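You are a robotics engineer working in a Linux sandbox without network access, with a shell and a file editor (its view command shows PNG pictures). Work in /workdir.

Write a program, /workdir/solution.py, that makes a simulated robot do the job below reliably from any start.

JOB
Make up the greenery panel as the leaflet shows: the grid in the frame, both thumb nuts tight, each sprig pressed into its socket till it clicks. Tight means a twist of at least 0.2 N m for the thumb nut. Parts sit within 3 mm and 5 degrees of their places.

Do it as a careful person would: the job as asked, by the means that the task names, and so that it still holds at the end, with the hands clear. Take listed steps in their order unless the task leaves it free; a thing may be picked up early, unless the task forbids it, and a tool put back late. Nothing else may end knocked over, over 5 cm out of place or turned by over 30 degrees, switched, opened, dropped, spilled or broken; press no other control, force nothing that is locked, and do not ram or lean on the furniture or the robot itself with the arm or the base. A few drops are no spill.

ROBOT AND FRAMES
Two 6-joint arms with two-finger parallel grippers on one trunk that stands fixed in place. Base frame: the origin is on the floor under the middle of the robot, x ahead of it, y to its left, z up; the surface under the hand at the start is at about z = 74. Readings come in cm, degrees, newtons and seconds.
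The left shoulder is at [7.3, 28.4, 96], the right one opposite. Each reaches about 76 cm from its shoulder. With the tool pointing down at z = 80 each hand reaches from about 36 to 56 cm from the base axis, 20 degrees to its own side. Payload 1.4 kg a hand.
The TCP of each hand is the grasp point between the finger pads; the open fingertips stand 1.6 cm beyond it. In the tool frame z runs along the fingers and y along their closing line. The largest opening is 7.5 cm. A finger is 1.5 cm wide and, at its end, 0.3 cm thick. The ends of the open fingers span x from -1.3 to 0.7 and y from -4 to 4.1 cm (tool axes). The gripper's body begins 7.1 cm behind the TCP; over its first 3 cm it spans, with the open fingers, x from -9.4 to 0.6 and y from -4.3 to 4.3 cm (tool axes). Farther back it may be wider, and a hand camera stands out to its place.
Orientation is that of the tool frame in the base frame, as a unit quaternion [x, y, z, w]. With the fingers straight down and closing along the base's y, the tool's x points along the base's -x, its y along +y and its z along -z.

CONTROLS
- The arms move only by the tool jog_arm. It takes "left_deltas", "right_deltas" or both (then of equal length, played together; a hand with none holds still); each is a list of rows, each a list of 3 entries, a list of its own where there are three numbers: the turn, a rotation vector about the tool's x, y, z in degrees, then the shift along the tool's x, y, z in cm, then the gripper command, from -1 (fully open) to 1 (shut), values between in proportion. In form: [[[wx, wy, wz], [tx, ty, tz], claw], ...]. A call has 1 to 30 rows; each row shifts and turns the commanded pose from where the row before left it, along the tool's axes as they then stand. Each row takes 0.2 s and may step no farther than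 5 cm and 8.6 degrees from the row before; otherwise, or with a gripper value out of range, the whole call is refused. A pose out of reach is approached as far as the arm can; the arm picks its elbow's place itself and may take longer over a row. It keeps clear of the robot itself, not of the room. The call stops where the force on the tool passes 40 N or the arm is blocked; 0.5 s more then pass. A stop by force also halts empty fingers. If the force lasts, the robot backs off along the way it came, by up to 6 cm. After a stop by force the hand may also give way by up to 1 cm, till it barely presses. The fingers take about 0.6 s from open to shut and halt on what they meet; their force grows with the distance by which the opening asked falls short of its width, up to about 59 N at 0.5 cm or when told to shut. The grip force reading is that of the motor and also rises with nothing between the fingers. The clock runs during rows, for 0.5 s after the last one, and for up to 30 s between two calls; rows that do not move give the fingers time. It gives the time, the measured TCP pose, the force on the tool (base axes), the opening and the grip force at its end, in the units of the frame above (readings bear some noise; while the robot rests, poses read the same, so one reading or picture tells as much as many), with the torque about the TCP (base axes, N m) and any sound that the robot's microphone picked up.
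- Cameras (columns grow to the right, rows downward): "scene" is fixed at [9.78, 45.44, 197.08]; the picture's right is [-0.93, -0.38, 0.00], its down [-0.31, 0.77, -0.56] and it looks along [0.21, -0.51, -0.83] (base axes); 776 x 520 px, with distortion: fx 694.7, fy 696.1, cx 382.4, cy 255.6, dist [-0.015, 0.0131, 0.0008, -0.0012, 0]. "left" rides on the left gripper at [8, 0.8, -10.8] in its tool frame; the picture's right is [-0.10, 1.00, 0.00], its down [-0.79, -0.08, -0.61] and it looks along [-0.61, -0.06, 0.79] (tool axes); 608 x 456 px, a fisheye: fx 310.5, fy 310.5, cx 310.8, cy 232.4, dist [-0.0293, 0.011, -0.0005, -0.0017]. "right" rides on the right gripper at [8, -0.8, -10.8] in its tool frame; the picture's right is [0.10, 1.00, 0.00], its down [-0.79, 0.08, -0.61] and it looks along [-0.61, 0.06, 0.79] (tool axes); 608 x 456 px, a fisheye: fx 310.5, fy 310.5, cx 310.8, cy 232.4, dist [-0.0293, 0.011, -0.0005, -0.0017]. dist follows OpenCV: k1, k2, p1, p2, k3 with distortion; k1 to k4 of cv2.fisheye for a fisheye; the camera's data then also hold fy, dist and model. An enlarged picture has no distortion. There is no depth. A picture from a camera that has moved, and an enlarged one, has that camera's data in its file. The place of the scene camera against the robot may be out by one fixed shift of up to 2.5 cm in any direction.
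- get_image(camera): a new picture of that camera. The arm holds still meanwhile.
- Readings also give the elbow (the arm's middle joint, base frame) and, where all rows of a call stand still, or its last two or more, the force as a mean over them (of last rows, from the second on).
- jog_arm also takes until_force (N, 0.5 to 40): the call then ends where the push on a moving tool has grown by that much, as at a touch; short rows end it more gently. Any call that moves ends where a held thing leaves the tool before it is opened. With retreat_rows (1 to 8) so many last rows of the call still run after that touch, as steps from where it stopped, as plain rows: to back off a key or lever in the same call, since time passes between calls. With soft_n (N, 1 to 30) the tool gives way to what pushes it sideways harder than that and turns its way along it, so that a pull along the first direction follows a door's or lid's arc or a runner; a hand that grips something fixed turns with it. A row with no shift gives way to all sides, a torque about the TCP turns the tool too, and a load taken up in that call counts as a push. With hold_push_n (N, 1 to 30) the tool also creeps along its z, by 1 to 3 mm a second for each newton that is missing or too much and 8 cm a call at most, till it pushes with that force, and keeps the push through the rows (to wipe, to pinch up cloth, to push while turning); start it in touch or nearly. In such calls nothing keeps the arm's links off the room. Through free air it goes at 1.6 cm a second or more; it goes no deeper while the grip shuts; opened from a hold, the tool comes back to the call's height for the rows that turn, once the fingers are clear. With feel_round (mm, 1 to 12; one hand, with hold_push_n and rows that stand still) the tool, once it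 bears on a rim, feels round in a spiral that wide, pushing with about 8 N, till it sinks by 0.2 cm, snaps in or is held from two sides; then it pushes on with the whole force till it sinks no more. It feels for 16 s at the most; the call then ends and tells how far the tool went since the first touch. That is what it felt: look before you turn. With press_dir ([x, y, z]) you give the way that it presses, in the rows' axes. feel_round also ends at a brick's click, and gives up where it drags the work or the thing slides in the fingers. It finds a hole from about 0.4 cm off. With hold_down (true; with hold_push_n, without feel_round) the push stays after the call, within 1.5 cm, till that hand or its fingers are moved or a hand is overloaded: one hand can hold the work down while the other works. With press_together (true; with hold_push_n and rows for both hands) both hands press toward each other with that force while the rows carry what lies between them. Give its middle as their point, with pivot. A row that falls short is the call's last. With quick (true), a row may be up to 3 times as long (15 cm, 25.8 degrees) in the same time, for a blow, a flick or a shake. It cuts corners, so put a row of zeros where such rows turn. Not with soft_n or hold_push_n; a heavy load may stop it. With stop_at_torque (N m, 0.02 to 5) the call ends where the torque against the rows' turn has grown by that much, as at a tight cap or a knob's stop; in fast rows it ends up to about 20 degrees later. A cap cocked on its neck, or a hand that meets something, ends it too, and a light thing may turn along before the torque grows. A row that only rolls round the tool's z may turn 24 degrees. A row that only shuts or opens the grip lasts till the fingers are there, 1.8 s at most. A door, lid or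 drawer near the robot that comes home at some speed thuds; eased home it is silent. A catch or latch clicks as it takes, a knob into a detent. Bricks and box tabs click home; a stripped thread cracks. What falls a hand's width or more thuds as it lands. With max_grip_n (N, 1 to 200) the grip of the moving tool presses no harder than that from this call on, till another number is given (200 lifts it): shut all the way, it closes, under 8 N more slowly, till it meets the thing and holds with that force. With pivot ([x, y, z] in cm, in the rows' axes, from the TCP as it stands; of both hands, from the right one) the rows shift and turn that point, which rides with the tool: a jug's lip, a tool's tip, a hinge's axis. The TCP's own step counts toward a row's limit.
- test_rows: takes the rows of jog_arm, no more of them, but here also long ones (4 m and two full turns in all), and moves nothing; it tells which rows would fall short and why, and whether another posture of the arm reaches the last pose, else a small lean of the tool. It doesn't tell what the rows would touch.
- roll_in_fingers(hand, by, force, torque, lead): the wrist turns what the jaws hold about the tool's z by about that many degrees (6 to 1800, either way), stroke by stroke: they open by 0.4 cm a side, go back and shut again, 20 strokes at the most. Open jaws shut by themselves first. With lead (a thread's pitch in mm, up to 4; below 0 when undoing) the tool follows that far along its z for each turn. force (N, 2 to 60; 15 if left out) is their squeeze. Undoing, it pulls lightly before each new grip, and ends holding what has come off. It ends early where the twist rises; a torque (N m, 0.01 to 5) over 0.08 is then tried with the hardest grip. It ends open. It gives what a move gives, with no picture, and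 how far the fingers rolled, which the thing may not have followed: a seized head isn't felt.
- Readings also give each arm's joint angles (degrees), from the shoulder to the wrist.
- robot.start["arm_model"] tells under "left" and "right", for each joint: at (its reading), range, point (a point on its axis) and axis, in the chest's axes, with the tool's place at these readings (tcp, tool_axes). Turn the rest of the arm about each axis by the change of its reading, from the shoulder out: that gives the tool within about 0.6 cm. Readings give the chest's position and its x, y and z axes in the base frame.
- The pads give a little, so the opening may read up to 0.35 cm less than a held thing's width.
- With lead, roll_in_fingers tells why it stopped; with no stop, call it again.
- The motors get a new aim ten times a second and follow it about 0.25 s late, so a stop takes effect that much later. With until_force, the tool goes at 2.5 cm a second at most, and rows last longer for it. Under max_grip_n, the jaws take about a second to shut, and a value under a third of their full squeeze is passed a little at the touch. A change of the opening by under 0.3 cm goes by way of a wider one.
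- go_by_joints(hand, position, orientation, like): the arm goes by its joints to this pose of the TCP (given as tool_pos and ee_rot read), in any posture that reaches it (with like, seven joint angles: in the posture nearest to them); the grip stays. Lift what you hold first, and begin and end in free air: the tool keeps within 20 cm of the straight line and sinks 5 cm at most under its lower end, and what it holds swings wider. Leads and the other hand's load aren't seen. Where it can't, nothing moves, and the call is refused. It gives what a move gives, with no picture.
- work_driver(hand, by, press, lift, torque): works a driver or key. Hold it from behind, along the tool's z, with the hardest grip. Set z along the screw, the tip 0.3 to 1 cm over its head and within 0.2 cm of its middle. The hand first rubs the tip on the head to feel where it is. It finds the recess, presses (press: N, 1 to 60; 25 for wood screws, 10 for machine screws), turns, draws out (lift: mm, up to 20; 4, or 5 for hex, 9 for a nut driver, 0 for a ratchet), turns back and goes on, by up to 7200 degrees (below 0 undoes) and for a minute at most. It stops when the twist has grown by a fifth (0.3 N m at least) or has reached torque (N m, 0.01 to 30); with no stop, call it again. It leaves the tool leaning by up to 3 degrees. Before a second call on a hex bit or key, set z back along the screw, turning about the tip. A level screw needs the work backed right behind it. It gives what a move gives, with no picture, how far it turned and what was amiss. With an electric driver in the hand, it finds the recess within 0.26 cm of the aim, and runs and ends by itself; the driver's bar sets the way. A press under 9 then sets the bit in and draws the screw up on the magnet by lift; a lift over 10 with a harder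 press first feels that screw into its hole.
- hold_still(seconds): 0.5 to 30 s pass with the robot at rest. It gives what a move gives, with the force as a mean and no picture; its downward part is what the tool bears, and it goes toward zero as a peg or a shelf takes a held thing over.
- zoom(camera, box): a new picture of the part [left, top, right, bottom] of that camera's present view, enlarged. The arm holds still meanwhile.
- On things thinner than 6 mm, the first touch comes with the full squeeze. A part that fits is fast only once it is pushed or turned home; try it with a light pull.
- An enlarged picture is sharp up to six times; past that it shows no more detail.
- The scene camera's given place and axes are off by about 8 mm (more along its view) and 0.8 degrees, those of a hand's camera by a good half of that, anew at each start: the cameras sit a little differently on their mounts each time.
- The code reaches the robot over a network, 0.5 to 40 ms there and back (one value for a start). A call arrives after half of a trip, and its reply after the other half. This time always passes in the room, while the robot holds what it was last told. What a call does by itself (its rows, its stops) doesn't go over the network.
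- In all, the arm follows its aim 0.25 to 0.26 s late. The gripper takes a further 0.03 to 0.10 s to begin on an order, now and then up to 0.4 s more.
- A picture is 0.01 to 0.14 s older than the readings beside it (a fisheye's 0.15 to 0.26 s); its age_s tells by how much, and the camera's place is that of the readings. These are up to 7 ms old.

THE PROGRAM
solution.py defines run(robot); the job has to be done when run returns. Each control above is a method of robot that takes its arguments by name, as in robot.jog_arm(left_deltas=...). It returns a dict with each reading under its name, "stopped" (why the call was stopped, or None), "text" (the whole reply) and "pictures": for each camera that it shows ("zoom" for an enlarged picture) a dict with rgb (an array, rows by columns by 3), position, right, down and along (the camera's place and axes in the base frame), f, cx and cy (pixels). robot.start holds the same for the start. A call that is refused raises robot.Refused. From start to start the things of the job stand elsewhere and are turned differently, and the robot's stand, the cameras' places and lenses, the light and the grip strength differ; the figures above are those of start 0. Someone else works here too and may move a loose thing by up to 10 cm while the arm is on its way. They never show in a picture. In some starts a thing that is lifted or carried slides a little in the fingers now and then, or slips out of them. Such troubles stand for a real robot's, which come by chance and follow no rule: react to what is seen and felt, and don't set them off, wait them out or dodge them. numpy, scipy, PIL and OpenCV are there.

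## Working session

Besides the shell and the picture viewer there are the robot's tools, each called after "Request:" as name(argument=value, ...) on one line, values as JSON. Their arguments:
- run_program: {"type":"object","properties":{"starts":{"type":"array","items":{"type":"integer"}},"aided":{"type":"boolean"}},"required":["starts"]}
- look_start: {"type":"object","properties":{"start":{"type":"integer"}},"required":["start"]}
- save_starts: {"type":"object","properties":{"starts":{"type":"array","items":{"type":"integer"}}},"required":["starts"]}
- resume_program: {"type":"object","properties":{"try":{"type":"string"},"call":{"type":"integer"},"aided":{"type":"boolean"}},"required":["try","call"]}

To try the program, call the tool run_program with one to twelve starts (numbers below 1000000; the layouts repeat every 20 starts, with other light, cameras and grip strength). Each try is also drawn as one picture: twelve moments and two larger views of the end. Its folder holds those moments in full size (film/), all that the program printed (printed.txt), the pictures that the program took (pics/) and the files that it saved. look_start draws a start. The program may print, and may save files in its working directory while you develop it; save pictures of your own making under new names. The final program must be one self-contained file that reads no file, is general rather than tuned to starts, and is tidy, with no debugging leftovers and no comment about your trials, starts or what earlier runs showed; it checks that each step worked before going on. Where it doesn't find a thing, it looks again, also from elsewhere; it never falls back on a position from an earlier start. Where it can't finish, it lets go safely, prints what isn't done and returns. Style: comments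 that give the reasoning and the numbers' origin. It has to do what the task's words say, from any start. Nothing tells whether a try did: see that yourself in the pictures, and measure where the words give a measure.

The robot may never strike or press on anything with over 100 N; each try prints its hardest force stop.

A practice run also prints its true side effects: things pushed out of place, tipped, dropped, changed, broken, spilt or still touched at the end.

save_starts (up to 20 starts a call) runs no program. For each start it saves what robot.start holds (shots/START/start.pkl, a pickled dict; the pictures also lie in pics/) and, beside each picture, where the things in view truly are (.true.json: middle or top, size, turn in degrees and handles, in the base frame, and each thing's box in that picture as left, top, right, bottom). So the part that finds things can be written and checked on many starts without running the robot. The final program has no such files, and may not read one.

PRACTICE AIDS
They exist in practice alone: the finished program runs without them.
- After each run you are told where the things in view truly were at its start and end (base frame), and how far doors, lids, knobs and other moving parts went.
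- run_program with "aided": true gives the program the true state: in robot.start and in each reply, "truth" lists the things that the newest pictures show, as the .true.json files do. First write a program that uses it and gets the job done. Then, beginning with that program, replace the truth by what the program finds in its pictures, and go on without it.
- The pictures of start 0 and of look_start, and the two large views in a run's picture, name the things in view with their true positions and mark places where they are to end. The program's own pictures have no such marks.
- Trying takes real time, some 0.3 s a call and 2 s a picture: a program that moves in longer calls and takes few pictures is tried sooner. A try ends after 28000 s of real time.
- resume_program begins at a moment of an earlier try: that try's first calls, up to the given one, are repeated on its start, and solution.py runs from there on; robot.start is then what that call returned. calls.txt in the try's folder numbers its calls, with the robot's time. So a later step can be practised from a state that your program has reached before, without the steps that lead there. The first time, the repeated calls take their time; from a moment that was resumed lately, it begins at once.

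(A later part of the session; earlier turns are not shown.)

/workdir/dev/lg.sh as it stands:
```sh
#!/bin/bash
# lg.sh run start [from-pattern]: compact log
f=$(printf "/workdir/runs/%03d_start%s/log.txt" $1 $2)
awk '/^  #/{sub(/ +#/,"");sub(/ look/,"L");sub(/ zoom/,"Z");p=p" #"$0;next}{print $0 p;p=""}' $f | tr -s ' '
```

```bash
cd /workdir; cat src/60_arm.py src/80_cell.py
```

```text
# ---------------------------------------------------------------------------
# Self-calibration
# ---------------------------------------------------------------------------

class Panel:
    """The frame or the grid as it lies level in one place. Its sightings calibrate the arms."""

    def __init__(self, shape, T, z):
        self.shape, self.z = shape, z
        self.place = np.array([T[0, 3], T[1, 3], yaw_of(T)])

    @property
    def T(self):
        return flat_pose(*self.place, self.z)


class Calibration:
    """Finds the arms' errors and the panels' places that agree with all sightings."""

    def __init__(self, arms):
        self.sightings = {arm: [] for arm in arms}
        self.panels = []

    def add(self, pic, panel, fit):
        if panel not in self.panels:
            self.panels.append(panel)
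        # The arm's model itself is good to about 0.12 degrees and 0.05 cm.
        weight = np.linalg.inv(np.linalg.cholesky(fit.covariance + np.diag([0.12] * 3 + [0.05] * 3) ** 2))
        self.sightings[pic.arm].append((pic.q, inv(pic.T) @ fit.T, self.panels.index(panel), weight))

    def solve(self):
        arms = [arm for arm, seen in self.sightings.items() if seen]
        data = [[np.array(column) for column in zip(*self.sightings[arm])] for arm in arms]
        count = len(arms) * len(ArmErrors.SPREAD)

        def split(y):
            return y[:count].reshape(len(arms), -1) * ArmErrors.SPREAD, y[count:].reshape(-1, 3)

        def misses(y):
            errors, places = split(y)
            panels = inv(np.array([flat_pose(*place, panel.z) for place, panel in zip(places, self.panels)]))
            parts = [y[:count]]
            for arm, x, (q, in_camera, index, weight) in zip(arms, errors, data):
                off = panels[index] @ arm.errors.tool(q, x) @ arm.errors.mount(x) @ in_camera
                miss = np.einsum("nij,nj->ni", weight, np.hstack([rotvec(off[:, :3, :3]), off[:, :3, 3]]))
                parts.append((miss / (1 + (norm(miss)[:, None] / 5) ** 2) ** 0.4).ravel())   # a wrong one fades out
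            return np.concatenate(parts)

        start = [arm.errors.values / ArmErrors.SPREAD for arm in arms] + [panel.place for panel in self.panels]
        errors, places = split(least_squares(misses, np.concatenate(start), ftol=1e-3, max_nfev=25).x)
        for arm, x in zip(arms, errors):
            arm.errors.values = x
        for panel, place in zip(self.panels, places):
            panel.place = place


# ---------------------------------------------------------------------------
# Moving an arm
# ---------------------------------------------------------------------------

FULL_GAP = 7.5


class Arm:
    """One arm with its camera. Poses given to it and read from T are true ones, not readings."""

    def __init__(self, robot, hand):
        self.robot, self.hand = robot, hand
        self.errors = ArmErrors(hand)
        self.lens = Picture(robot.start["pictures"][hand], None)
        self.tint = table_colour(self.lens.rgb)
        self.claw, self.heard = -1.0, ""
        self.read(robot.start)

    def read(self, reply):
        self.reply = reply
        self.reading = pose(Rotation.from_quat(self.value("ee_rot")).as_matrix(), self.value("tool_pos"))
        self.q = inverse(self.hand, self.reading)     # finer than the rounded joint angles
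        self.gap = self.value("finger_gap")
        self.heard += "".join(line for line in reply["text"].splitlines() if line.startswith("heard"))
        return reply

    def value(self, name):
        return self.reply[f"{self.hand}_{name}"]

    @property
    def T(self):
        return self.errors.tool(self.q)

    def jog(self, steps, **options):
        """Play (turn, shift) rows, 30 to a call, until they end or a call is stopped or falls short."""
        rows = [[list(map(float, turn)), list(map(float, move)), self.claw] for turn, move in steps]
        for first in range(0, len(rows), 30):
            self.read(self.robot.jog_arm(**{f"{self.hand}_deltas": rows[first:first + 30]}, **options))
            if "left the tool" in (self.reply["stopped"] or ""):
                raise Trouble(f"what the {self.hand} hand held has slipped out")
            if self.reply["stopped"] or "out of reach" in self.reply["text"]:
                break
        return self.reply

    def follow(self, path, stride=3.0, turn=8.0, **options):
        """Go through the poses in straight pieces, at most stride cm and turn degrees a row."""
        steps, here = [], self.reading
        for there in self.errors.reading(np.array(path)):
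            way, spin = there[:3, 3] - here[:3, 3], rotvec(here[:3, :3].T @ there[:3, :3])
            n = int(max(norm(way) / stride, norm(spin) / turn)) + 1
            steps += [(spin / n, way / n @ here[:3, :3] @ rot(spin * i / n)) for i in range(n)]
            here = there
        return self.jog(steps, **options)

    def move(self, T, stride=1.5, **options):
        return self.follow([T], stride, **options)

    def move_by(self, way, stride=1.5, **options):
        n = int(norm(way) / stride) + 1
        return self.jog([(ZERO, np.divide(way, n) @ self.T[:3, :3])] * n, **options)

    def settle(self, T, within=0.1, degrees=0.7):
        """Go to T; small corrections take out the 1 to 2 mm that friction leaves. False if something is in the way."""
        for _ in range(5):
            off = inv(self.T) @ T
            spin = rotvec(off[:3, :3])
            if norm((T - self.T)[:3, 3] * [1, 1, 0.5]) < within and norm(spin) < degrees:
                break
            if norm(off[:3, 3]) > 0.4 or norm(spin) > 2:
                self.move(T, 0.7)
            else:
                self.jog([(0.7 * spin, 0.7 * off[:3, 3])])
            if self.reply["stopped"] or not self.is_at(T):
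                log('BLOCKED', (self.T - T)[:3, 3], self.value('wrist_force'))
                return False
        return True

    def lower(self, T, force):
        """Go straight down to the height of T or till it pushes with force; gives the height still left."""
        for _ in range(2):         # a brush that is over at once stops a call as well
            left = self.T[2, 3] - T[2, 3]
            if left > 0.05 and not self.move_by(-left * UP, 0.2, until_force=force)["stopped"]:
                break
        return self.T[2, 3] - T[2, 3]

    def feel_round(self, millimetres):
        """Press lightly downward and seek the way in."""
        self.jog([(ZERO, ZERO)] * 2, hold_push_n=4, feel_round=millimetres, press_dir=(-self.T[2, :3]).tolist())

    def feel_down(self, T):
        """Lower toward T, feeling round if it bears too early; gives the height still left."""
        if self.lower(T, 5) > 0.6:
            self.feel_round(3)
        return self.T[2, 3] - T[2, 3]

    def ease_down(self, T, force):
        """Sink toward T in short steps, till it is there, pushes with force or clicks.

        A step into something adds up to 5 N, and at rest friction shows as up to 3 N. The hand
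        gives way to what pushes it sideways harder than that. The wrist bends by some degrees
        under the push, which each step turns back: a sprig that leans does not click.
        """
        unloaded = np.clip(self.value("wrist_force")[2], -3, 3)
        for _ in range(22):
            off, push = (T - self.T)[:3, 3], np.array(self.value("wrist_force"))
            if off[2] > -0.05:
                return
            way = [*(0.6 * off + 0.02 * (push - np.clip(push, -3, 3)))[:2], -0.16]
            self.jog([(0.6 * rotvec((inv(self.T) @ T)[:3, :3]), way @ self.T[:3, :3])])
            if self.value("wrist_force")[2] - unloaded > force or "snap" in self.reply["text"]:
                return

    def pause(self, rows=1):
        """Stand still; a hand camera's picture is up to 0.26 s old."""
        return self.jog([(ZERO, ZERO)] * rows)

    def set_gap(self, gap):
        self.claw = float(np.clip(1 - 2 * gap / FULL_GAP, -1, 1))
        for _ in range(3):
            if abs(self.gap - gap) > 0.15:
                self.pause()

    def shut(self, force):
        self.claw = 1.0
        return self.jog([(ZERO, ZERO)] * 2, max_grip_n=force)

    def look(self):
        return Picture(self.robot.get_image(camera=self.hand)["pictures"][self.hand], self.tint, self)

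    def zoom(self, point, radius):
        """An enlarged picture of the room within radius of a point."""
        centre = apply(inv(self.T @ self.errors.mount()), point)
        uv = self.lens.pixels(centre + radius * np.array([[1, 0, 0], [-1, 0, 0], [0, 1, 0], [0, -1, 0]]))
        box = np.clip([uv.min(0), uv.max(0)], [[0, 0], [8, 8]], [self.lens.size - 8, self.lens.size])
        return Picture(self.robot.zoom(camera=self.hand, box=box.ravel().tolist())["pictures"]["zoom"], self.tint, self)

    def station(self, azimuth, radius, z, heading=0.0, lean=0.0):
        """A tool pose given round the shoulder; heading counts from the arm's own direction."""
        return pose(hand_axes(azimuth + heading, lean),
                    shoulder(self.hand) * [1, 1, 0] + [radius * cosd(azimuth), radius * sind(azimuth), z])

    def sweep(self, start, end):
        """Poses from start to end, about a row apart, with all joints turning and the height changing evenly."""
        ends, count = inverse(self.hand, self.errors.reading(np.array([start, end]))), 20
        for _ in range(2):
            path = self.errors.tool(np.linspace(*ends, count))
            path[:, 2, 3] = np.linspace(start[2, 3], end[2, 3], count)
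            steps = inv(path[:-1]) @ path[1:]
            count = int(count * max(*norm(steps[:, :3, 3]) / 3.8, *norm(rotvec(steps[:, :3, :3])) / 8)) + 2
        outward = unit((path[:, :3, 3] - shoulder(self.hand)) * [1, 1, 0])
        for _ in range(4):
            path[:, :3, 3] += outward * np.maximum(1.5 - self.body_clearance(self.errors.reading(path)), 0)[:, None]
        return path

    def body_clearance(self, readings):
        """How far the camera is from where the robot stops it: 11 cm from the arm's foot and 2 cm from the plate."""
        camera = (readings @ [9.0, 0, -12.8, 1])[..., :3]
        off_plate = camera - np.clip(camera, [*PLATE_LOW, 0], [*PLATE_HIGH, PLATE_TOP])
        return np.minimum(norm((camera - shoulder(self.hand))[..., :2]) - 11, norm(off_plate) - 2)

    def margin(self, poses):
        """The joints' least distance from their stops, in the poses and a little above them; 0 or less if barred."""
        readings = self.errors.reading(poses)
        margin = np.minimum(*(joint_margin(inverse(self.hand, raised(readings, z))) for z in (0, 3.5)))
        return margin * (self.body_clearance(readings) > 1.5)

    def is_at(self, T):
        off = inv(self.T) @ T
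        return norm(off[:3, 3]) < 1.2 and norm(rotvec(off[:3, :3])) < 4

    def reachable(self, poses):
        """The poses, drawn in toward the shoulder and tilted as far as the joints' ranges demand."""
        inward = unit((shoulder(self.hand) - poses[:, :3, 3]) * [1, 1, 0])
        for _ in range(40):
            q = inverse(self.hand, self.errors.reading(poses))
            too_far = q[:, 2:3] < JOINT_LOW[2]
            if not too_far.any():
                break
            poses = shift(0.4 * too_far * inward) @ poses
        return self.errors.tool(np.clip(q, JOINT_LOW, JOINT_HIGH))

    def shy(self):
        """Back away upward and toward the middle of the arm's reach: nothing stands there."""
        offset = (self.T[:3, 3] - shoulder(self.hand)) * [1, 1, 0]
        self.move_by(np.clip(32 - norm(offset), -4, 4) * unit(offset) + 3 * UP, 1.0)


# ---------------------------------------------------------------------------
# The work cell: looking round, choosing grips and travelling
# ---------------------------------------------------------------------------

# Where the hands look from: azimuth, radius, height, heading and lean, for the right arm; the
# left one mirrors them. The far ones pass over the leaflets. The last is the place of rest.
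LOOKOUTS = [(50, 22, 96, -20, 0), (45, 36, 104, 25, 25), (20, 36, 104, -30, 20), (0, 22, 96, 25, 0),
            (-15, 37, 104, 20, 28), (-40, 34, 104, -10, 15), (-35, 22, 96, -15, 0)]
HEADINGS = np.arange(-180.0, 180.0, 10.0)


class Cell:
    def __init__(self, robot):
        self.robot = robot
        self.arms = [Arm(robot, hand) for hand in SIDE]
        self.calibration = Calibration(self.arms)
        self.frame = self.grid = self.loose_grid = self.room = self.busy = None
        self.things, self.blocked, self.tours = [], [], 0

    # -- Looking round ------------------------------------------------------

    def lookout(self, arm, azimuth, radius, z, heading, lean):
        return arm.station(SIDE[arm.hand] * azimuth, radius, z, SIDE[arm.hand] * heading, lean)

    def tour(self, arm):
        """A picture from each lookout. The hand is turned a little differently on each tour."""
        pics, self.tours = [], self.tours + 1
        for azimuth, radius, z, heading, lean in LOOKOUTS:
            goal = self.lookout(arm, azimuth, radius, z, heading + 20 * sind(50 * max(self.tours - 2, 0)), lean)
            arm.follow(arm.reachable(arm.sweep(arm.T, goal)), 4.5, 8.5)
            arm.pause()
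            pics.append(arm.look())
        return pics

    def survey(self):
        """Look over the table, calibrate cameras and arms, and note where everything stands."""
        pics, self.calibration = [], Calibration(self.arms)
        for arm in sorted(self.arms, key=lambda arm: abs(arm.T[1, 3])):     # the one in the middle makes way
            own = self.tour(arm)
            arm.errors.mount_at_tips = find_mount(arm.hand, own)
            pics += own
        self.grid, self.frame = (self.find_panel(pics, shape) for shape in (Grid, Frame))
        self.calibration.solve()
        self.calibration = Calibration(self.arms)      # once more, now that the cameras are known better
        for panel, pic in itertools.product((self.grid, self.frame), pics):
            self.sight(pic, panel)
        self.calibration.solve()
        self.things = [Thing(kind, place) for kind in (NUT, *PLANTING)
                       for score, place in find_heads(pics, kind)[:kind.count] if score > LIKELY]
        log_heads(pics)
        self.room, self.loose_grid = Room(pics, self.things, self.frame.T), self.grid.T

    def find_panel(self, pics, shape):
        fits = [(pic, fit_panel(pic, shape, match_from_above(pic, shape, TABLE))) for pic in pics]
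        fits = [(pic, fit) for pic, fit in fits if fit]
        if not fits:
            raise Trouble(f"the {shape.__name__.lower()} is nowhere to be seen")
        panel = Panel(shape, max((fit for _, fit in fits), key=lambda fit: fit.count * fit.support).T, TABLE)
        for pic, fit in fits:
            if norm(fit.T[:3, 3] - panel.T[:3, 3]) < 6:
                self.sight(pic, panel, fit.T @ flat_pose(0, 0, 180 * (fit.T[:3, 0] @ panel.T[:3, 0] < 0), 0))
        return panel

    def sight(self, pic, panel, guess=None):
        guess = panel.T if guess is None else guess
        fit = fit_panel(pic, panel.shape, guess, (0.8, 0.5, 0.3, 0.2)) or fit_panel(pic, panel.shape, guess)
        if fit:
            self.calibration.add(pic, panel, fit)
        return fit

    def calibrate(self, arm, panel, distance, leans):
        arm.set_gap(FULL_GAP)
        for pic in self.views(arm, panel.T[:3, 3], distance, 4, leans):
            fit = self.sight(pic, panel)
            log('study', fit and fit.support, fit and fit.x)
            if fit:
                self.calibration.solve()

    def views(self, arm, target, distance, count, leans=(-15, 0, 15, 30, 45)):
        """Pictures of a point from count sides, as different as the arm can manage."""
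        R = hand_axes(*lattice(HEADINGS, leans).T)
        for away in distance * np.array([1, 1.25, 1.5]):     # from farther off, a far point has more sides in reach
            # The fingers hide the picture's lower half, so the point is put 18 degrees above its middle.
            poses = pose(R, target - R @ apply(arm.errors.mount(), away * np.array([0, -sind(18), cosd(18)])))
            cost = self.cost(arm, raised(poses, -2), FULL_GAP) + 5 * self.hidden(arm, poses, target)
            poses = poses[cost < min(cost.min() + 1, 10)]
            if len(poses) >= 6:
                break
        novelty = -norm((poses - arm.T)[:, :3, :3]).sum(1)
        for taken in range(count if len(poses) else 0):
            T = poses[novelty.argmax()]
            novelty = np.minimum(norm((poses - T)[:, :3, :3]) @ [1, 0, 2], novelty if taken else np.inf)
            self.travel(arm, T)
            yield arm.look()

    def hidden(self, arm, poses, target):
        """For each pose, whether something stands between the hand's camera and the target."""
        line = np.linspace(poses[..., :3, :] @ arm.errors.mount()[:, 3], target, 20)[:-3]
        hidden = self.room.distance(line) < 0.3
        for thing in self.things:
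            if norm(thing.centre - target) > 1:
                hidden |= norm(line - thing.centre) < thing.kind.radius + 0.8
        return hidden.any(0)

    def look_round(self):
        """New pictures of the whole table from both arms."""
        pics = []
        for arm in self.arms:
            arm.set_gap(FULL_GAP)
            self.travel(arm, self.lookout(arm, *LOOKOUTS[0]))
            pics += self.tour(arm)
        return pics

    # -- Choosing poses and travelling --------------------------------------

    def clearance(self, arm, poses, gap, ignore=None):
        """The least distance between the hand and anything else, for each pose."""
        points, room = hand_points(arm.hand, gap)
        points = apply(poses, points)
        distance = np.minimum(self.room.distance(points), points[..., 2] - TABLE + 0.4)
        for thing in self.things:
            for centre, radius in thing.balls() if thing is not ignore else ():
                offset = points - centre
                offset[..., 2] = np.maximum(offset[..., 2], 0)     # the hand comes and goes from above
                distance = np.minimum(distance, norm(offset) - radius)
        return (distance - room).min(-1)

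    def cost(self, arm, poses, gap, ignore=None):
        """0 for a pose that is easy to reach and well clear of all things; about 10 where it would touch."""
        margin = arm.margin(poses)
        cost, able = np.full(margin.shape, np.inf), margin > 0
        if able.any():
            lack = np.maximum(1.0 - self.clearance(arm, poses[able], gap, ignore), 0)
            cost[able] = 10 * lack ** 2 + 4 * np.maximum(1 - margin[able] / 15, 0) ** 2
        for T in self.blocked:     # something unseen stood in the way of these poses
            cost += 10 * np.maximum(1 - norm(norm((poses - T) * [1, 1, 1, 0.1])), 0)
        return cost

    def travel(self, arm, goal, load=None):
        """Go to the goal, with the other arm out of the way; load holds points of what is carried."""
        if self.busy not in (None, arm):
            self.rest(self.busy)
        self.busy = arm
        for _ in range(2):         # an arm that only fell short may get there from a little farther in
            stopped = arm.follow(self.route(arm, goal, load), 4.0)["stopped"] or arm.pause()["stopped"]
            if not stopped and arm.is_at(goal):
                return
            log('SHORT', goal[:3, 3], arm.T[:3, 3], arm.q, inverse(arm.hand, goal))
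            arm.shy()
            if stopped:
                break
        self.blocked.append(goal)
        raise Trouble(f"the {arm.hand} hand did not get to its place")

    def route(self, arm, goal, load):
        """Poses that lead up, 1.5 cm or more over all that stands on the way, and down to the goal."""
        start = arm.T
        path = np.concatenate([[start], arm.sweep(start, goal), [goal]])
        points, room = hand_points(arm.hand, arm.gap)
        for spread in (5, 1, 1, 1, 1):     # keeping within reach moves the hand over other things
            at = apply(path, points)
            lift = (np.maximum(self.skyline(at, room) - at[..., 2], -0.5 - self.room.distance(at)) + room).max(1)
            if load is not None:
                at = apply(path, load)
                lift = np.maximum(lift, (self.skyline(at, 0.5) - at[..., 2]).max(1))
            path[:, 2, 3] = np.maximum(path[:, 2, 3], ndimage.maximum_filter1d(path[:, 2, 3] + lift + 1.5, spread))
            path = arm.reachable(path)
        rise, fall = (raised(T, min(3.0, above_it[2, 3] - T[2, 3])) for T, above_it in ((start, path[0]), (goal, path[-1])))
        log_path(self, arm, path)
        return [rise, *path, fall, goal]

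    def skyline(self, points, room):
        """The height of whatever stands near each point."""
        tops = self.room.top(points)
        for thing in self.things:
            for centre, radius in thing.balls():
                tops = np.maximum(tops, (norm(points[..., :2] - centre[:2]) < radius + room + 2) * (centre[2] + radius))
        return np.maximum(tops, TABLE + STUD_TOP)

    def rest(self, arm):
        self.travel(arm, self.lookout(arm, *LOOKOUTS[-1]))
        self.busy = None
```

```bash
cd /workdir; dev/lg.sh 37 30 | sed -n '/== white sprig 1/,$p' | cut -c1-220 | head -150; cat dev/hooks.py; cat dev/build.sh
```

```text
== white sprig 1 498.0 40.2
study 0.69 [-0.07 0.06 -0.28 -0.09 0.02 0.22] #409L
study 0.63 [ 0.13 0.46 0.04 -0.25 -0.09 0.04] #412L
study 0.68 [-0.02 0.04 0.16 0.14 -0.1 0.08] #415L
study 0.66 [ 0.06 0.05 0.22 0.1 0.03 -0.01] #418L
stem -0.25 0.13 [-0.02 0.34 0.94] #421L #422Z #426L #427Z
located white sprig [ 42.13 -29.35 78.21] [0. 0. 1.] 0.87
plan 0.26 right [ 0.47 -0. 0.88]
take 0.89 [ 0.04 0.02 -0. ] #431Z
take 0.86 [ 0.04 0.08 -0.05] #433Z
gap 4.19 [-0.27 0.03 0.22]
 inhand 65 0.93 [ 0. 0. 0. -0.12 0. -0.12] #437Z
 inhand 35 1.0 [-0.64 -0.56 0.36 -0.02 0.01 -0.01]
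DROP [48.07 -7.81 82.08]
 STOP 441 stopped in row 1 (right hand): the held thing left the tool; the commanded pose is now the measured one
TROUBLE what the right hand held has slipped out
== white sprig 1 506.6 564.1
stem -0.15 0.05 [-0.06 -0.03 1. ] #447L #448Z #451L #452Z
located white sprig [48.72 -8.14 77.58] [0. 0. 1.] 0.55
plan 6.0 right [ 0.47 -0. 0.88]
take 0.28 [ 0.08 0.12 -0. ] #456Z
stem -0.15 0.05 [-0.05 0.13 0.99] #460L #461Z #465L #466Z
located white sprig [48.25 -7.17 78.29] [0. 0. 1.] 0.53
plan 1.5 right [ 0.79 -0. 0.62]
take 0.15 [-0.01 -0.14 0.07] #471Z
stem -0.45 0.05 [-0.26 0.22 0.94] #475L #476Z #479L #480Z
located white sprig [48.18 -7.34 77.66] [0. 0. 1.] 0.53
plan 6.0 right [ 0.47 -0. 0.88]
take 0.26 [ 0.08 0.15 -0.02] #485Z
stem -0.25 0.05 [-0.1 0.09 0.99] #489L #490Z #494L #495Z
located white sprig [48.28 -7.21 78.39] [0. 0. 1.] 0.53
plan 1.5 right [ 0.79 -0. 0.62]
take 0.29 [ 0.05 -0.1 0.11] #500Z
stem -0.45 0.05 [-0.24 0.33 0.91] #504L #505Z #508L #509Z
located white sprig [48.24 -7.42 77.9 ] [0. 0. 1.] 0.49
plan 6.0 right [ 0.47 -0. 0.88]
take 0.3 [0.1 0.1 0. ] #514Z
stem -0.35 0.05 [-0.08 0.19 0.98] #518L #519Z #523L #524Z
located white sprig [48.45 -7.41 78.98] [0. 0. 1.] 0.59
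plan 1.5 right [ 0.79 -0. 0.62]
take 0.65 [ 0.15 -0.02 0.18] #529Z
take 0.3 [0.01 0.05 0.06] #531Z
gap 4.19 [-0.37 0.02 0.2 ]
 inhand 33 0.54 [ 0. 0. 0. -0.29 0. -0.21] #534Z
 inhand 11 0.22 [ 0.35 0.11 -0.42 0.09 -0. 0.05]
 OTHER 9 0.31 34.55
 inhand 14 0.24 [0. 0. 0. 0.03 0. 0.03] #537Z
 inhand 3 0.06 [ 0.13 -0.01 -0.16 -0. -0. 0. ]
 OTHER 8 0.24 30.42
 socket 0 0.0 [0. 0. 0.]
 sunk [0.19 0.02 0.32] [1.4, -3.3, 8.4]
 felt [ 0.61 0.26 -0.33] [0.6, 0.0, 0.5]
 RIM 0.32
 inhand 13 0.21 [ 0. 0. 0. -0.03 0. -0.06] #555Z
 inhand 2 0.04 [-1.14 0.01 1.44 0. 0.01 -0. ]
 OTHER 12 0.36 31.12
 socket 2 0.03 [-0. 0.04 -0. ]
 sunk [0.25 0.09 0.15] [5.4, 2.4, 6.8]
 felt [ 0.93 0.05 -0.16] [-0.1, 0.8, 0.4]
 RIM 0.15
 inhand 10 0.15 [0. 0. 0. 0.02 0. 0.03] #574Z
 inhand 5 0.1 [ 0.32 0.02 -0.42 0. -0. 0. ]
 OTHER 16 0.34 52.53
 socket 7 0.1 [-0.14 0.03 -0.01]
 sunk [ 0.35 0.02 -0.04] [8.7, 1.1, 6.6]
 felt [ 1.35 -0.1 -0.33] [0.7, 0.5, 0.9]
 RIM -0.04
 inhand 21 0.31 [0. 0. 0. 0.11 0. 0.1 ] #598Z
 inhand 11 0.22 [-0.36 -0.02 0.47 0.02 0.01 0.01]
 OTHER 14 0.31 58.08
 socket 4 0.05 [-0. 0.05 -0. ]
 sunk [0.36 0.05 0.03] [10.1, 0.4, 8.6]
 felt [ 1.24 -0.05 -0.74] [4.5, 3.9, 6.3]
 press [ 0.12 0.01 -0.43] [ 0.51 -0.7 0.41] 52 [-3.5, -2.5, 23.9] 
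 inhand 49 0.68 [ 0. 0. 0. -0.28 -0. -0.22] #640Z
 inhand 3 0.06 [ 0.44 -0.04 -0.6 -0. -0. 0. ]
 OTHER 12 0.71 62.18
 socket 13 0.14 [ 0.02 -0.03 -0. ]
 NOTE 641 right hand out of reach, approached as far as the arm can: row 7 (row 7: joint 4 at its end (1 is at the shoulder); short by 0.2 cm and 4.0 degrees)
BLOCKED [-0.44 -0.51 -1.94] [5.2, -0.4, 12.9]
 sunk [-0.44 -0.51 -1.39] [5.2, -0.4, 12.9]
 NOTE 642 right hand out of reach, approached as far as the arm can: row 1 (row 1: joint 4 at its end (1 is at the shoulder); short by 0.7 cm and 7.0 degrees)
 NOTE 643 right hand out of reach, approached as far as the arm can: row 1 (row 1: joint 4 at its end (1 is at the shoulder); short by 0.7 cm and 7.0 degrees)
 NOTE 644 right hand out of reach, approached as far as the arm can: row 1 (row 1: joint 4 at its end (1 is at the shoulder); short by 0.8 cm and 7.0 degrees)
 NOTE 645 right hand out of reach, approached as far as the arm can: row 1 (row 1: joint 4 at its end (1 is at the shoulder); short by 0.8 cm and 7.0 degrees)
 NOTE 646 right hand out of reach, approached as far as the arm can: row 1 (row 1: joint 4 at its end (1 is at the shoulder); short by 0.8 cm and 7.0 degrees)
 press [-2. -0.28 -0.73] [ 4.26 -7.98 -3.53] -4 [-1.8, -0.8, 6.3] 
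 NOTE 647 right hand out of reach, approached as far as the arm can: row 4 (row 4: joint 4 at its end (1 is at the shoulder); short by 0.6 cm and 0.0 degrees)
TROUBLE the white sprig does not click
lay 10.29 [33.55 12.95 76.39] [-0.64 -0.53 0.56]
 NOTE 648 right hand out of reach, approached as far as the arm can: row 1 (row 1: joint 4 at its end (1 is at the shoulder); short by 1.2 cm and 0.0 degrees)
SHORT [34.08 12.3 78.48] [44.77 -9.51 81.05] [ 19.39 72.5 34.07 85.75 61.02 -31.07] [ 69.94 54.62 81.47 29. 118.97 -82.23]
 NOTE 651 heard: thud, thud
SHORT [34.08 12.3 78.48] [34.05 12.3 80.52] [ 69.61 52.54 78.38 34.38 119.46 -85.8 ] [ 69.94 54.62 81.47 29. 118.97 -82.23]
lay 10.73 [30.4 8.24 76.39] [-0.41 -0.72 0.56]
SHORT [30.95 6.81 77.07] [31.79 7.47 78.59] [ 49.03 35.51 109.88 4.38 61.87 -54.59] [ 49.6 36.96 111.39 4.64 61.56 -52.53]
SHORT [30.95 6.81 77.07] [30.48 6.91 78.28] [ 48.98 35.23 110.84 6.01 59.44 -54.62] [ 49.6 36.96 111.39 4.64 61.56 -52.53]
== white sprig 1 506.6 834.7
TROUBLE a white sprig is nowhere to be seen #667L #668Z #671L #672Z #680L #683L #686L #689L #692L #695L #698L #705L #708L #711L #714L #717L #720L #723L
== white sprig 1 880.0 903.9
TROUBLE a white sprig is nowhere to be seen #730L #733L #736L #739L #742L #745L #748L #755L #758L #761L #764L #767L #770L #773L
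== white sprig 1 934.3 957.9
ABORT #780L #783L #786L #789L #792L #795L #798L


# ---- development hooks (never part of the final file)
import pickle as _pickle
np.set_printoptions(precision=2, suppress=True, linewidth=190)
def log(*a):
    with open('log.txt', 'a') as f: print(*[round(float(x), 2) if isinstance(x, (float, np.floating)) else x for x in a], file=f)
class _P(_pickle.Pickler):
    def persistent_id(s, o):
        if isinstance(o, Picture):
            for k in ('smooth', 'colours', 'clear'): o.__dict__.pop(k, None)
            o.masks = {}
        if isinstance(o, type) and globals().get(o.__name__) is o and o.__module__ == __name__: return 'class ' + o.__name__
        if isinstance(o, Room) and not s.room: return 'room'
        return 'robot' if o is s.robot and o is not None else None
def dump(o, f, robot=None, room=False):
    with open(f, 'wb') as fh: p = _P(fh); p.robot = robot; p.room = room; p.dump(o)
def undump(f, robot=None):
    import os
    u = _pickle.Unpickler(open(f, 'rb'))
    u.persistent_load = lambda i: robot if i == 'robot' else undump(os.path.dirname(f) + '/room.pkl') if i == 'room' else globals()[i[6:]]
    return u.load()
_count = [0]; _last = [0]; STEP_CALLS = 260
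class Abort(BaseException): pass
class Counting:
    def __init__(s, r): s._r = r; s.start = r.start; s.Refused = r.Refused
    def __getattr__(s, n):
        f = getattr(s._r, n)
        def g(**k):
            _count[0] += 1
            if _count[0] - _last[0] > STEP_CALLS: log('ABORT'); raise Abort
            r = f(**k)
            if r.get('stopped') and 'as was asked' not in r['stopped'] and 'amount asked' not in r['stopped'] and 'bears again' not in r['stopped']: log('  STOP', _count[0], r['stopped'][:150])
            for l in r['text'].splitlines():
                if l.startswith('heard') and 'snap' not in l or 'out of reach' in l: log('  NOTE', _count[0], l[:220])
            return r
        return g
def checkpoint(job, left):
    import os
    if not os.path.exists('room.pkl'): dump(job.room, 'room.pkl', room=True)
    _last[0] = _count[0]
    dump((job, left, _count[0]), f'cp{left}.pkl', job.robot); log('checkpoint', left, 'call', _count[0])
def _wrap(name):
    f = getattr(Arm, name)
    def g(arm, *a):
        import os, copy
        p = f(arm, *a); os.makedirs('p', exist_ok=True)
        q = copy.copy(p); q.rgb = cv2.imencode('.jpg', p.rgb[:, :, ::-1], [1, 97, cv2.IMWRITE_JPEG_SAMPLING_FACTOR, cv2.IMWRITE_JPEG_SAMPLING_FACTOR_444])[1]; q.arm = copy.copy(arm); q.arm.lens = q.arm.reply = None
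        J = _job[0]
        dump((q, a, J.in_hand, J.held, J.things, J.grid, J.frame), f'p/{_count[0]}.pkl', arm.robot); log(f'  #{_count[0]}', name)
        return p
    setattr(Arm, name, g)
_job = [None]
_wrap('look'); _wrap('zoom')
RESUME = None
def run(robot):
    robot = Counting(robot)
    if RESUME:
        job, left, _count[0] = undump(RESUME, robot)
        for arm in job.arms: arm.read(robot.start)
        every = Job.steps
        Job.steps = lambda s: list(every(s))[-left:][:LIMIT]
    else:
        job = Job(robot); every = Job.steps
        Job.steps = lambda s: [x for x in every(s) if not any(k in x[0] for k in SKIP)]
    _job[0] = job
    _last[0] = _count[0]
    try: job.do()
    except Abort: print('aborted')
    except Exception:
        import traceback; log(traceback.format_exc()); raise
LIMIT = None; SKIP = ()
def log_path(job, arm, path):
    c = job.clearance(arm, path, arm.gap).min()
    if c < 0.8: log('PATHCLEAR', _count[0], c)
def log_heads(pics):
    for kind in (NUT, *PLANTING): log('heads', kind.name, np.array([s for s, _ in find_heads(pics, kind)[:kind.count + 2]]))
def only(table):
    import os
    s = int(os.getcwd().split('start')[-1]) % 20
    def plant_at(job, kind, xy):
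        if not hasattr(job, 'picked'): job.picked = {}
        t = job.picked.setdefault(xy, min((t for t in job.things if t.kind == kind and not t.fitted), key=lambda t: norm(t.centre[:2] - xy)))
        old = Job.plan
        Job.plan = lambda j, thing, *a: old(j, thing, *a) if thing is t or thing.kind != kind else Plan(np.inf, None, thing, None)
        try: job.plant(kind)
        finally: Job.plan = old
    def steps(job):
        yield "finding the parts", job.survey
        yield "the grid in the frame", job.seat_grid
        for kind, *xy in table[s]: yield kind.name, partial(plant_at, job, kind, tuple(xy))
    Job.steps = steps
FALLEN = {0: [(YELLOW, 28, -68), (PURPLE, 41, -46)], 3: [(PURPLE, 38, -47)], 7: [(YELLOW, 71, -33)], 8: [(WHITE, 33, -31)], 10: [(YELLOW, 51, -26)],
          11: [(BOXWOOD, 39, -46)], 14: [(PURPLE, 52, -27), (YELLOW, 74, -34)], 16: [(WHITE, 36, -19)], 19: [(YELLOW, 40, -2), (WHITE, 74, 13), (BOXWOOD, 73, -2)], 9: [(YELLOW, 25, -28)]}
def drops(table):
    """table: start -> {step name: fraction of the first carry at which the thing is let fall}"""
    import os
    todo = dict(table[int(os.getcwd().split('start')[-1])]); now = [None]
    attempt, travel, every = Job.attempt, Cell.travel, Job.steps
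    names = list(todo)
    def my_attempt(job, name, *a): now[0] = name; return attempt(job, name, *a)
    def my_travel(job, arm, goal, load=None):
        if load is None or todo.get(now[0]) is None: return travel(job, arm, goal, load)
        f = todo.pop(now[0]); path = job.route(arm, goal, load)
        arm.follow(path[:max(1, round(f * len(path)))], 4.0)
        log('DROP', arm.T[:3, 3]); arm.set_gap(min(arm.gap + 2.5, 7.5)); arm.pause(3); arm.shut(40)
        raise Trouble('dropped on purpose')
    Job.attempt, Cell.travel = my_attempt, my_travel
    Job.steps = lambda job: [x for i, x in enumerate(every(job)) if i < 2 or x[0] in names]
G_, N1, N2, W1 = 'the grid in the frame', 'thumb nut 1', 'thumb nut 2', 'white sprig 1'
Y1, Y2, Y3, Y4 = (f'yellow sprig {i}' for i in (1, 2, 3, 4))
#!/bin/bash
# build.sh [extra python line]: development build
cd /workdir; cat src/*.py dev/hooks.py > dev/sol.py; cp dev/sol.py solution.py; echo "$1" >> solution.py; python3 -m pyflakes solution.py 2>/dev/null
python3 -c "import ast;ast.parse(open('/workdir/solution.py').read())"
```

```bash
cd /workdir/dev; cat v.py | head -30; python3 v.py 37 30 4 420 447 448 452 456 529 534 537 640; grep -c . ../runs/037_start30/log.txt; tail -1 ../solution.py | cut -c1-600
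```

```text
# v.py run start cols width n...
from exp import *
a=list(map(int,sys.argv[1:])); mont([lab(shot(a[:2],n)) for n in a[4:]],'/workdir/view/a.png',a[2],a[3])
450
STEP_CALLS=400; Job.tighten=lambda s,x: s.busy.move_by(3*UP); drops({33:{G_:0.7,N1:1.0,N2:0.7,W1:0.7,Y1:None,Y2:1.0},30:{N1:0.9,N2:0.4,W1:0.9,Y1:0.5,Y2:0.85},26:{G_:0.3,N1:0.55,N2:0.85,W1:1.0,Y1:0.9},54:{N1:0.3,N2:1.0,W1:0.8,Y1:0.9,Y2:0.6}})
```

View /workdir/view/a.png

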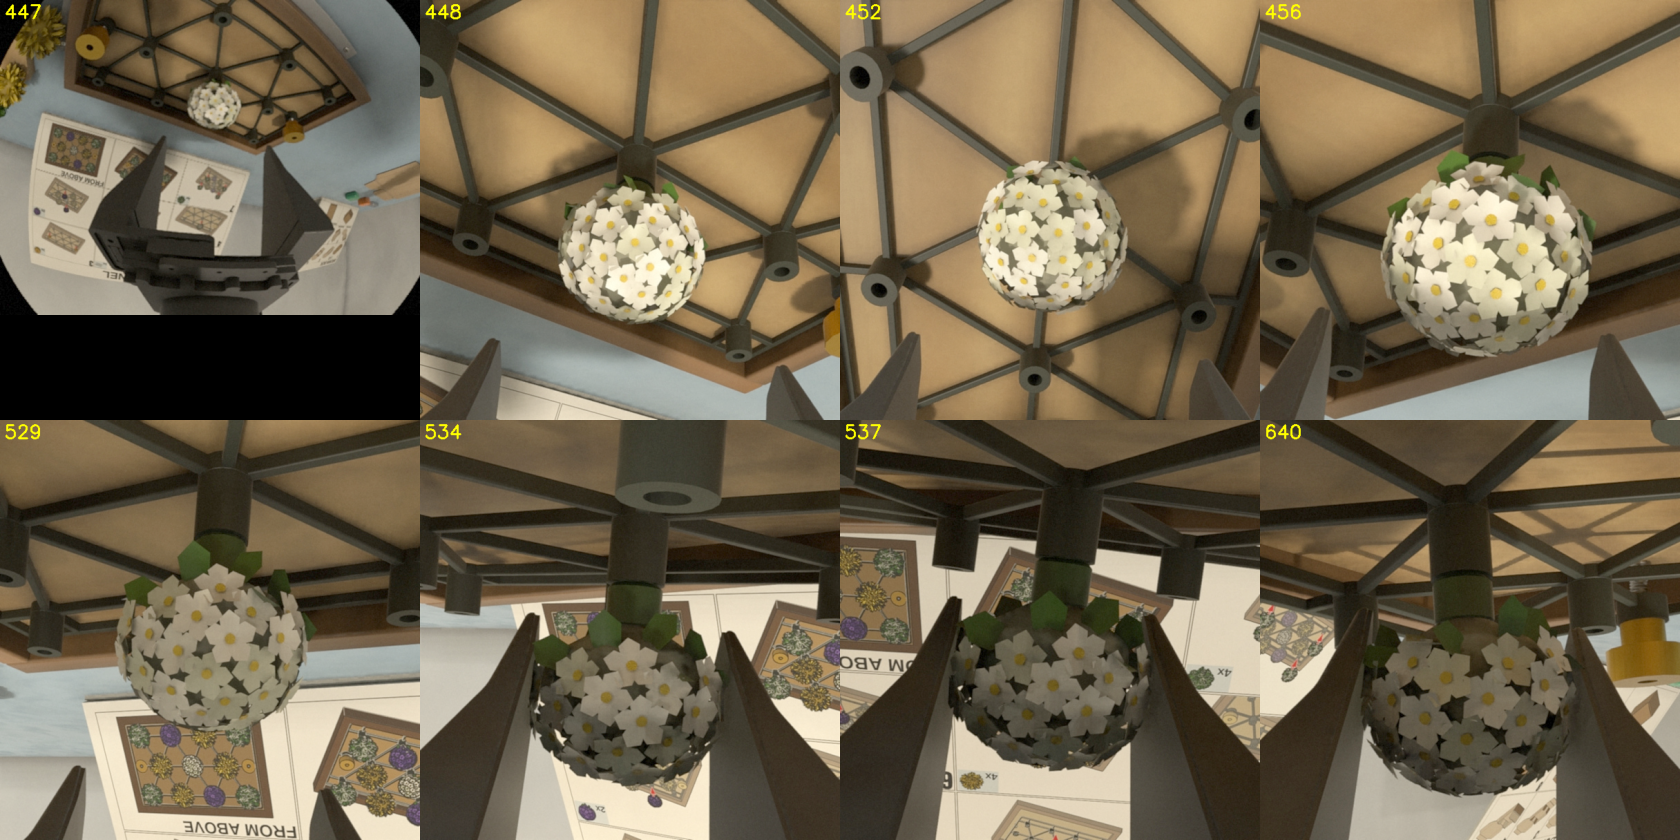

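```bash
cd /workdir; dev/lg.sh 37 26 | sed -n '/== thumb nut 2/,$p' | cut -c1-200 | grep -v ' inhand' | head -120
```

```text
== thumb nut 2 244.9 306.4
study 0.69 [-0.04 -0.09 0.25 0.1 0.05 0.03] #227L
study 0.69 [ 0.25 -0.03 -0.33 -0.23 -0.04 -0.02] #230L
study 0.68 [-0.03 0.18 0.1 0.06 -0.08 -0.01] #234L
study 0.74 [-0. -0.08 0.04 0.09 -0.01 0.05] #237L
located thumb nut [ 30.7 -33.82 75.55] [0. 0. 1.] 0.91 #240L #241Z #244L #245Z
plan 0.0 right [ 0.21 -0. 0.98]
take 0.91 [-0.05 -0.06 -0.05] #249Z
take 0.85 [-0.02 0.09 -0.08] #251Z
gap 2.38 [ 0.04 -0. 0.83]
DROP [ 43.95 -33.72 80.61]
TROUBLE dropped on purpose
== thumb nut 2 244.9 364.8
located thumb nut [ 44.17 -33.79 77.77] [0. 0. 1.] 0.93 #266L #267Z #270L #271Z
plan 1.5 right [ 0.59 -0. 0.81]
take 0.95 [ 0.01 0.09 -0.05] #276Z
take 0.64 [-0.01 0.11 -0.09] #278Z
gap 2.24 [ 0.13 -0.03 0.79]
 grid 112 0.17 [ 0.05 0.09 0.06 -0.17 0.47 0.06] #285L
 sunk [0.14 0.05 0.43] [0.4, -1.7, 9.8]
 felt [ 0.16 -0.02 0.51] [-1.1, 1.0, 3.3]
 RIM 0.43
 grid 73 0.12 [ 0.06 0.04 -0.05 -0.06 0.43 0. ] #298L
 sunk [ 0.02 -0.02 0.37] [-3.3, -0.8, 11.0]
 felt [ 0.03 -0.05 0.39] [-2.8, 0.2, 6.7]
 RIM 0.37
 grid 73 0.12 [ 0.02 0. 0.01 -0.03 0.12 -0.02] #308L
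 sunk [ 0. -0.01 0.28] [0.1, -0.2, 8.8]
 felt [-0. -0.01 0.29] [-2.0, -0.3, 6.4]
 RIM 0.28
 OTHER 37 0.88 2.39
 grid 58 0.1 [ 0.01 0.01 -0.23 -0.09 0.26 0.01] #319L
 sunk [-0.09 0.04 -0.05] [-0.8, -1.2, 6.9]
 felt [-0.15 -0.01 -0.18] [1.7, -2.0, 7.5]
 RIM -0.05
 grid 68 0.12 [ 0.01 -0.02 -0.06 -0.29 0.04 -0.06] #331L
 sunk [-0.08 -0.02 0.34] [-0.8, -1.6, 8.6]
 felt [-0.07 -0.03 0.34] [-2.6, 1.1, 5.9]
 RIM 0.34
TROUBLE the thumb nut does not go into place
lay 0.09 [38. 1. 75.4] [-0. 0. 1.]
== thumb nut 2 244.9 526.3
located thumb nut [37.6 1.31 75.51] [0. 0. 1.] 0.89 #359L #360Z #364L #365Z
plan 0.0 right [ 0.21 -0. 0.98]
take 0.89 [ 0.01 -0.09 -0.04] #370Z
take 0.92 [-0.06 0.01 -0.06] #372Z
gap 2.38 [ 0.15 -0.02 0.83]
 grid 117 0.22 [ 0.02 0.05 0.01 -0.52 -0.08 0.05] #379L
 sunk [ 0.02 -0.03 0.39] [-2.3, 1.3, 10.6]
 felt [ 0. -0.1 0.45] [1.6, 0.2, 5.9]
 RIM 0.39
 grid 131 0.24 [ 0.05 0.01 -0.08 -0.41 -0.09 0. ] #388L
 sunk [-0.01 -0.02 0.28] [-2.4, 1.0, 10.0]
 felt [-0.22 -0.2 -0.08] [3.7, 1.1, 6.0]
 RIM 0.28
 OTHER 42 0.91 2.64
 grid 83 0.15 [ 0. 0.01 0.11 0.21 -0.34 0.03] #399L
 sunk [ 0.03 -0.01 -0.98] [-1.0, 0.4, -0.4]
TROUBLE the nut went down beside its stud
lay 0.16 [38. 1. 75.4] [ 0. -0. 1.]
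== thumb nut 2 244.9 627.2
located thumb nut [38.04 1.01 75.47] [0. 0. 1.] 0.83 #431L #432Z #436L #437Z
plan 0.0 right [ 0.21 -0. 0.98]
take 0.91 [-0.07 0.15 -0.07] #442Z
take 0.93 [-0.01 0.05 -0.02] #444Z
gap 2.38 [ 0.17 -0.03 0.76]
 grid 64 0.15 [ 0.02 0.01 0.01 -0.13 -0.27 -0.02] #451L
 sunk [-0.01 0.01 -0.55] [-0.1, -0.5, 6.7]
checkpoint 2 call 465
== white sprig 1 244.9 669.9
study None None #469L
study None None #472L
study None None #475L
study None None #478L
stem 0.52 0.52 [0. 0. 1.] #481L #482Z #485L #486Z
located white sprig [ 31.65 -55.74 77.93] [0. 0. 1.] 0.84
plan 0.0 right [ 0.47 -0. 0.88]
take 0.9 [ 0.11 0.01 -0.03] #491Z
take 0.76 [ 0.05 0.06 -0.06] #493Z
gap 4.15 [-0.26 -0.14 0.27]
DROP [ 44.01 -22.34 81.67]
TROUBLE dropped on purpose
== white sprig 1 244.9 733.3
MOVED [ 44.35 -22.53 77.85] [ 49.35 -22.53 77.85] #508L #509Z #512L #513Z
speed [0.1 0.05 0. ] [ 50.51 -21.83 76.17] #517L #519L
plan 0.0 right [ 0.47 -0. 0.88]
stem -0.45 0.99 [ 0.97 0. -0.24] #522L #523Z #526L #527Z
stem fit 77 0.73 [ 0.97 0. -0.25] [0.02 0.02 0.01]
stem -0.95 1.48 [ 0.97 0. -0.24] #531L #532Z #535L #536Z
stem fit 128 0.62 [ 0.97 -0. -0.26] [-0.04 -0.03 -0. ]
located white sprig [ 49.31 -22.24 77.41] [ 0.97 -0. -0.26] 0.62
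plan 8.16 right [ 0.98 -0. -0.21]
take 0.76 [-0.02 0.09 0. ] #540Z
take 0.69 [-0.11 -0.01 -0.03] #542Z
gap 4.15 [-0.25 -0.23 0.38]
lay 10.43 [31.55 7.05 76.39] [-0.64 0.53 0.56]
stem 0.19 0.55 [-0.26 0.22 0.94] #564L #565Z #569L #570Z
stem fit 44 0.83 [-0.66 0.44 0.6 ] [-0.06 -0.06 0.02]
stem 0.17 1.38 [-0.66 0.43 0.62] #573L #574Z #577L #578Z
stem fit 92 0.67 [-0.71 0.45 0.54] [-0.06 -0.01 -0.06]
located white sprig [31.31 6.79 76.37] [-0.71 0.45 0.54] 0.67
plan 1.0 right [ 0.69 -0. 0.72]
take 0.9 [ 0.07 -0.01 -0.01] #582Z
take 0.9 [ 0.08 -0.1 -0.02] #585Z
gap 4.11 [-0.37 0.02 0.34]
 socket 18 0.25 [ 0.08 -0.31 -0.01]
 sunk [-0. 0.03 -0.95] [-1.4, -0.4, 1.1]
 press [ 0.24 0.14 -0.54] [ 0.15 -0.88 -0.28] 44 [-3.2, 0.7, 20.1] 
 socket 12 0.12 [-0.22 0.15 0. ]
 sunk [-0.09 0.06 -0.92] [1.8, -0.6, 0.2]
 press [ 0.18 0.23 -0.58] [ 0.07 -1.06 -0.55] 45 [-3.1, -0.7, 21.5] 
TROUBLE the white sprig does not click
lay 9.73 [35.55 3.05 76.39] [-0.64 0.53 0.56]
== white sprig 1 244.9 909.4
stem -0.45 0.78 [-0.61 0.43 0.67] #676L #677Z #680L #681Z
stem fit 58 0.71 [-0.68 0.46 0.57] [ 0. -0.04 -0.03]
stem -0.45 0.94 [-0.66 0.43 0.62] #684L #685Z #688L #689Z
stem fit 73 0.77 [-0.68 0.46 0.57] [-0.02 -0.03 -0.05]
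located white sprig [35.93 2.59 76.32] [-0.68 0.46 0.57] 0.77
plan 0.0 right [ 0.47 -0. 0.88]
```

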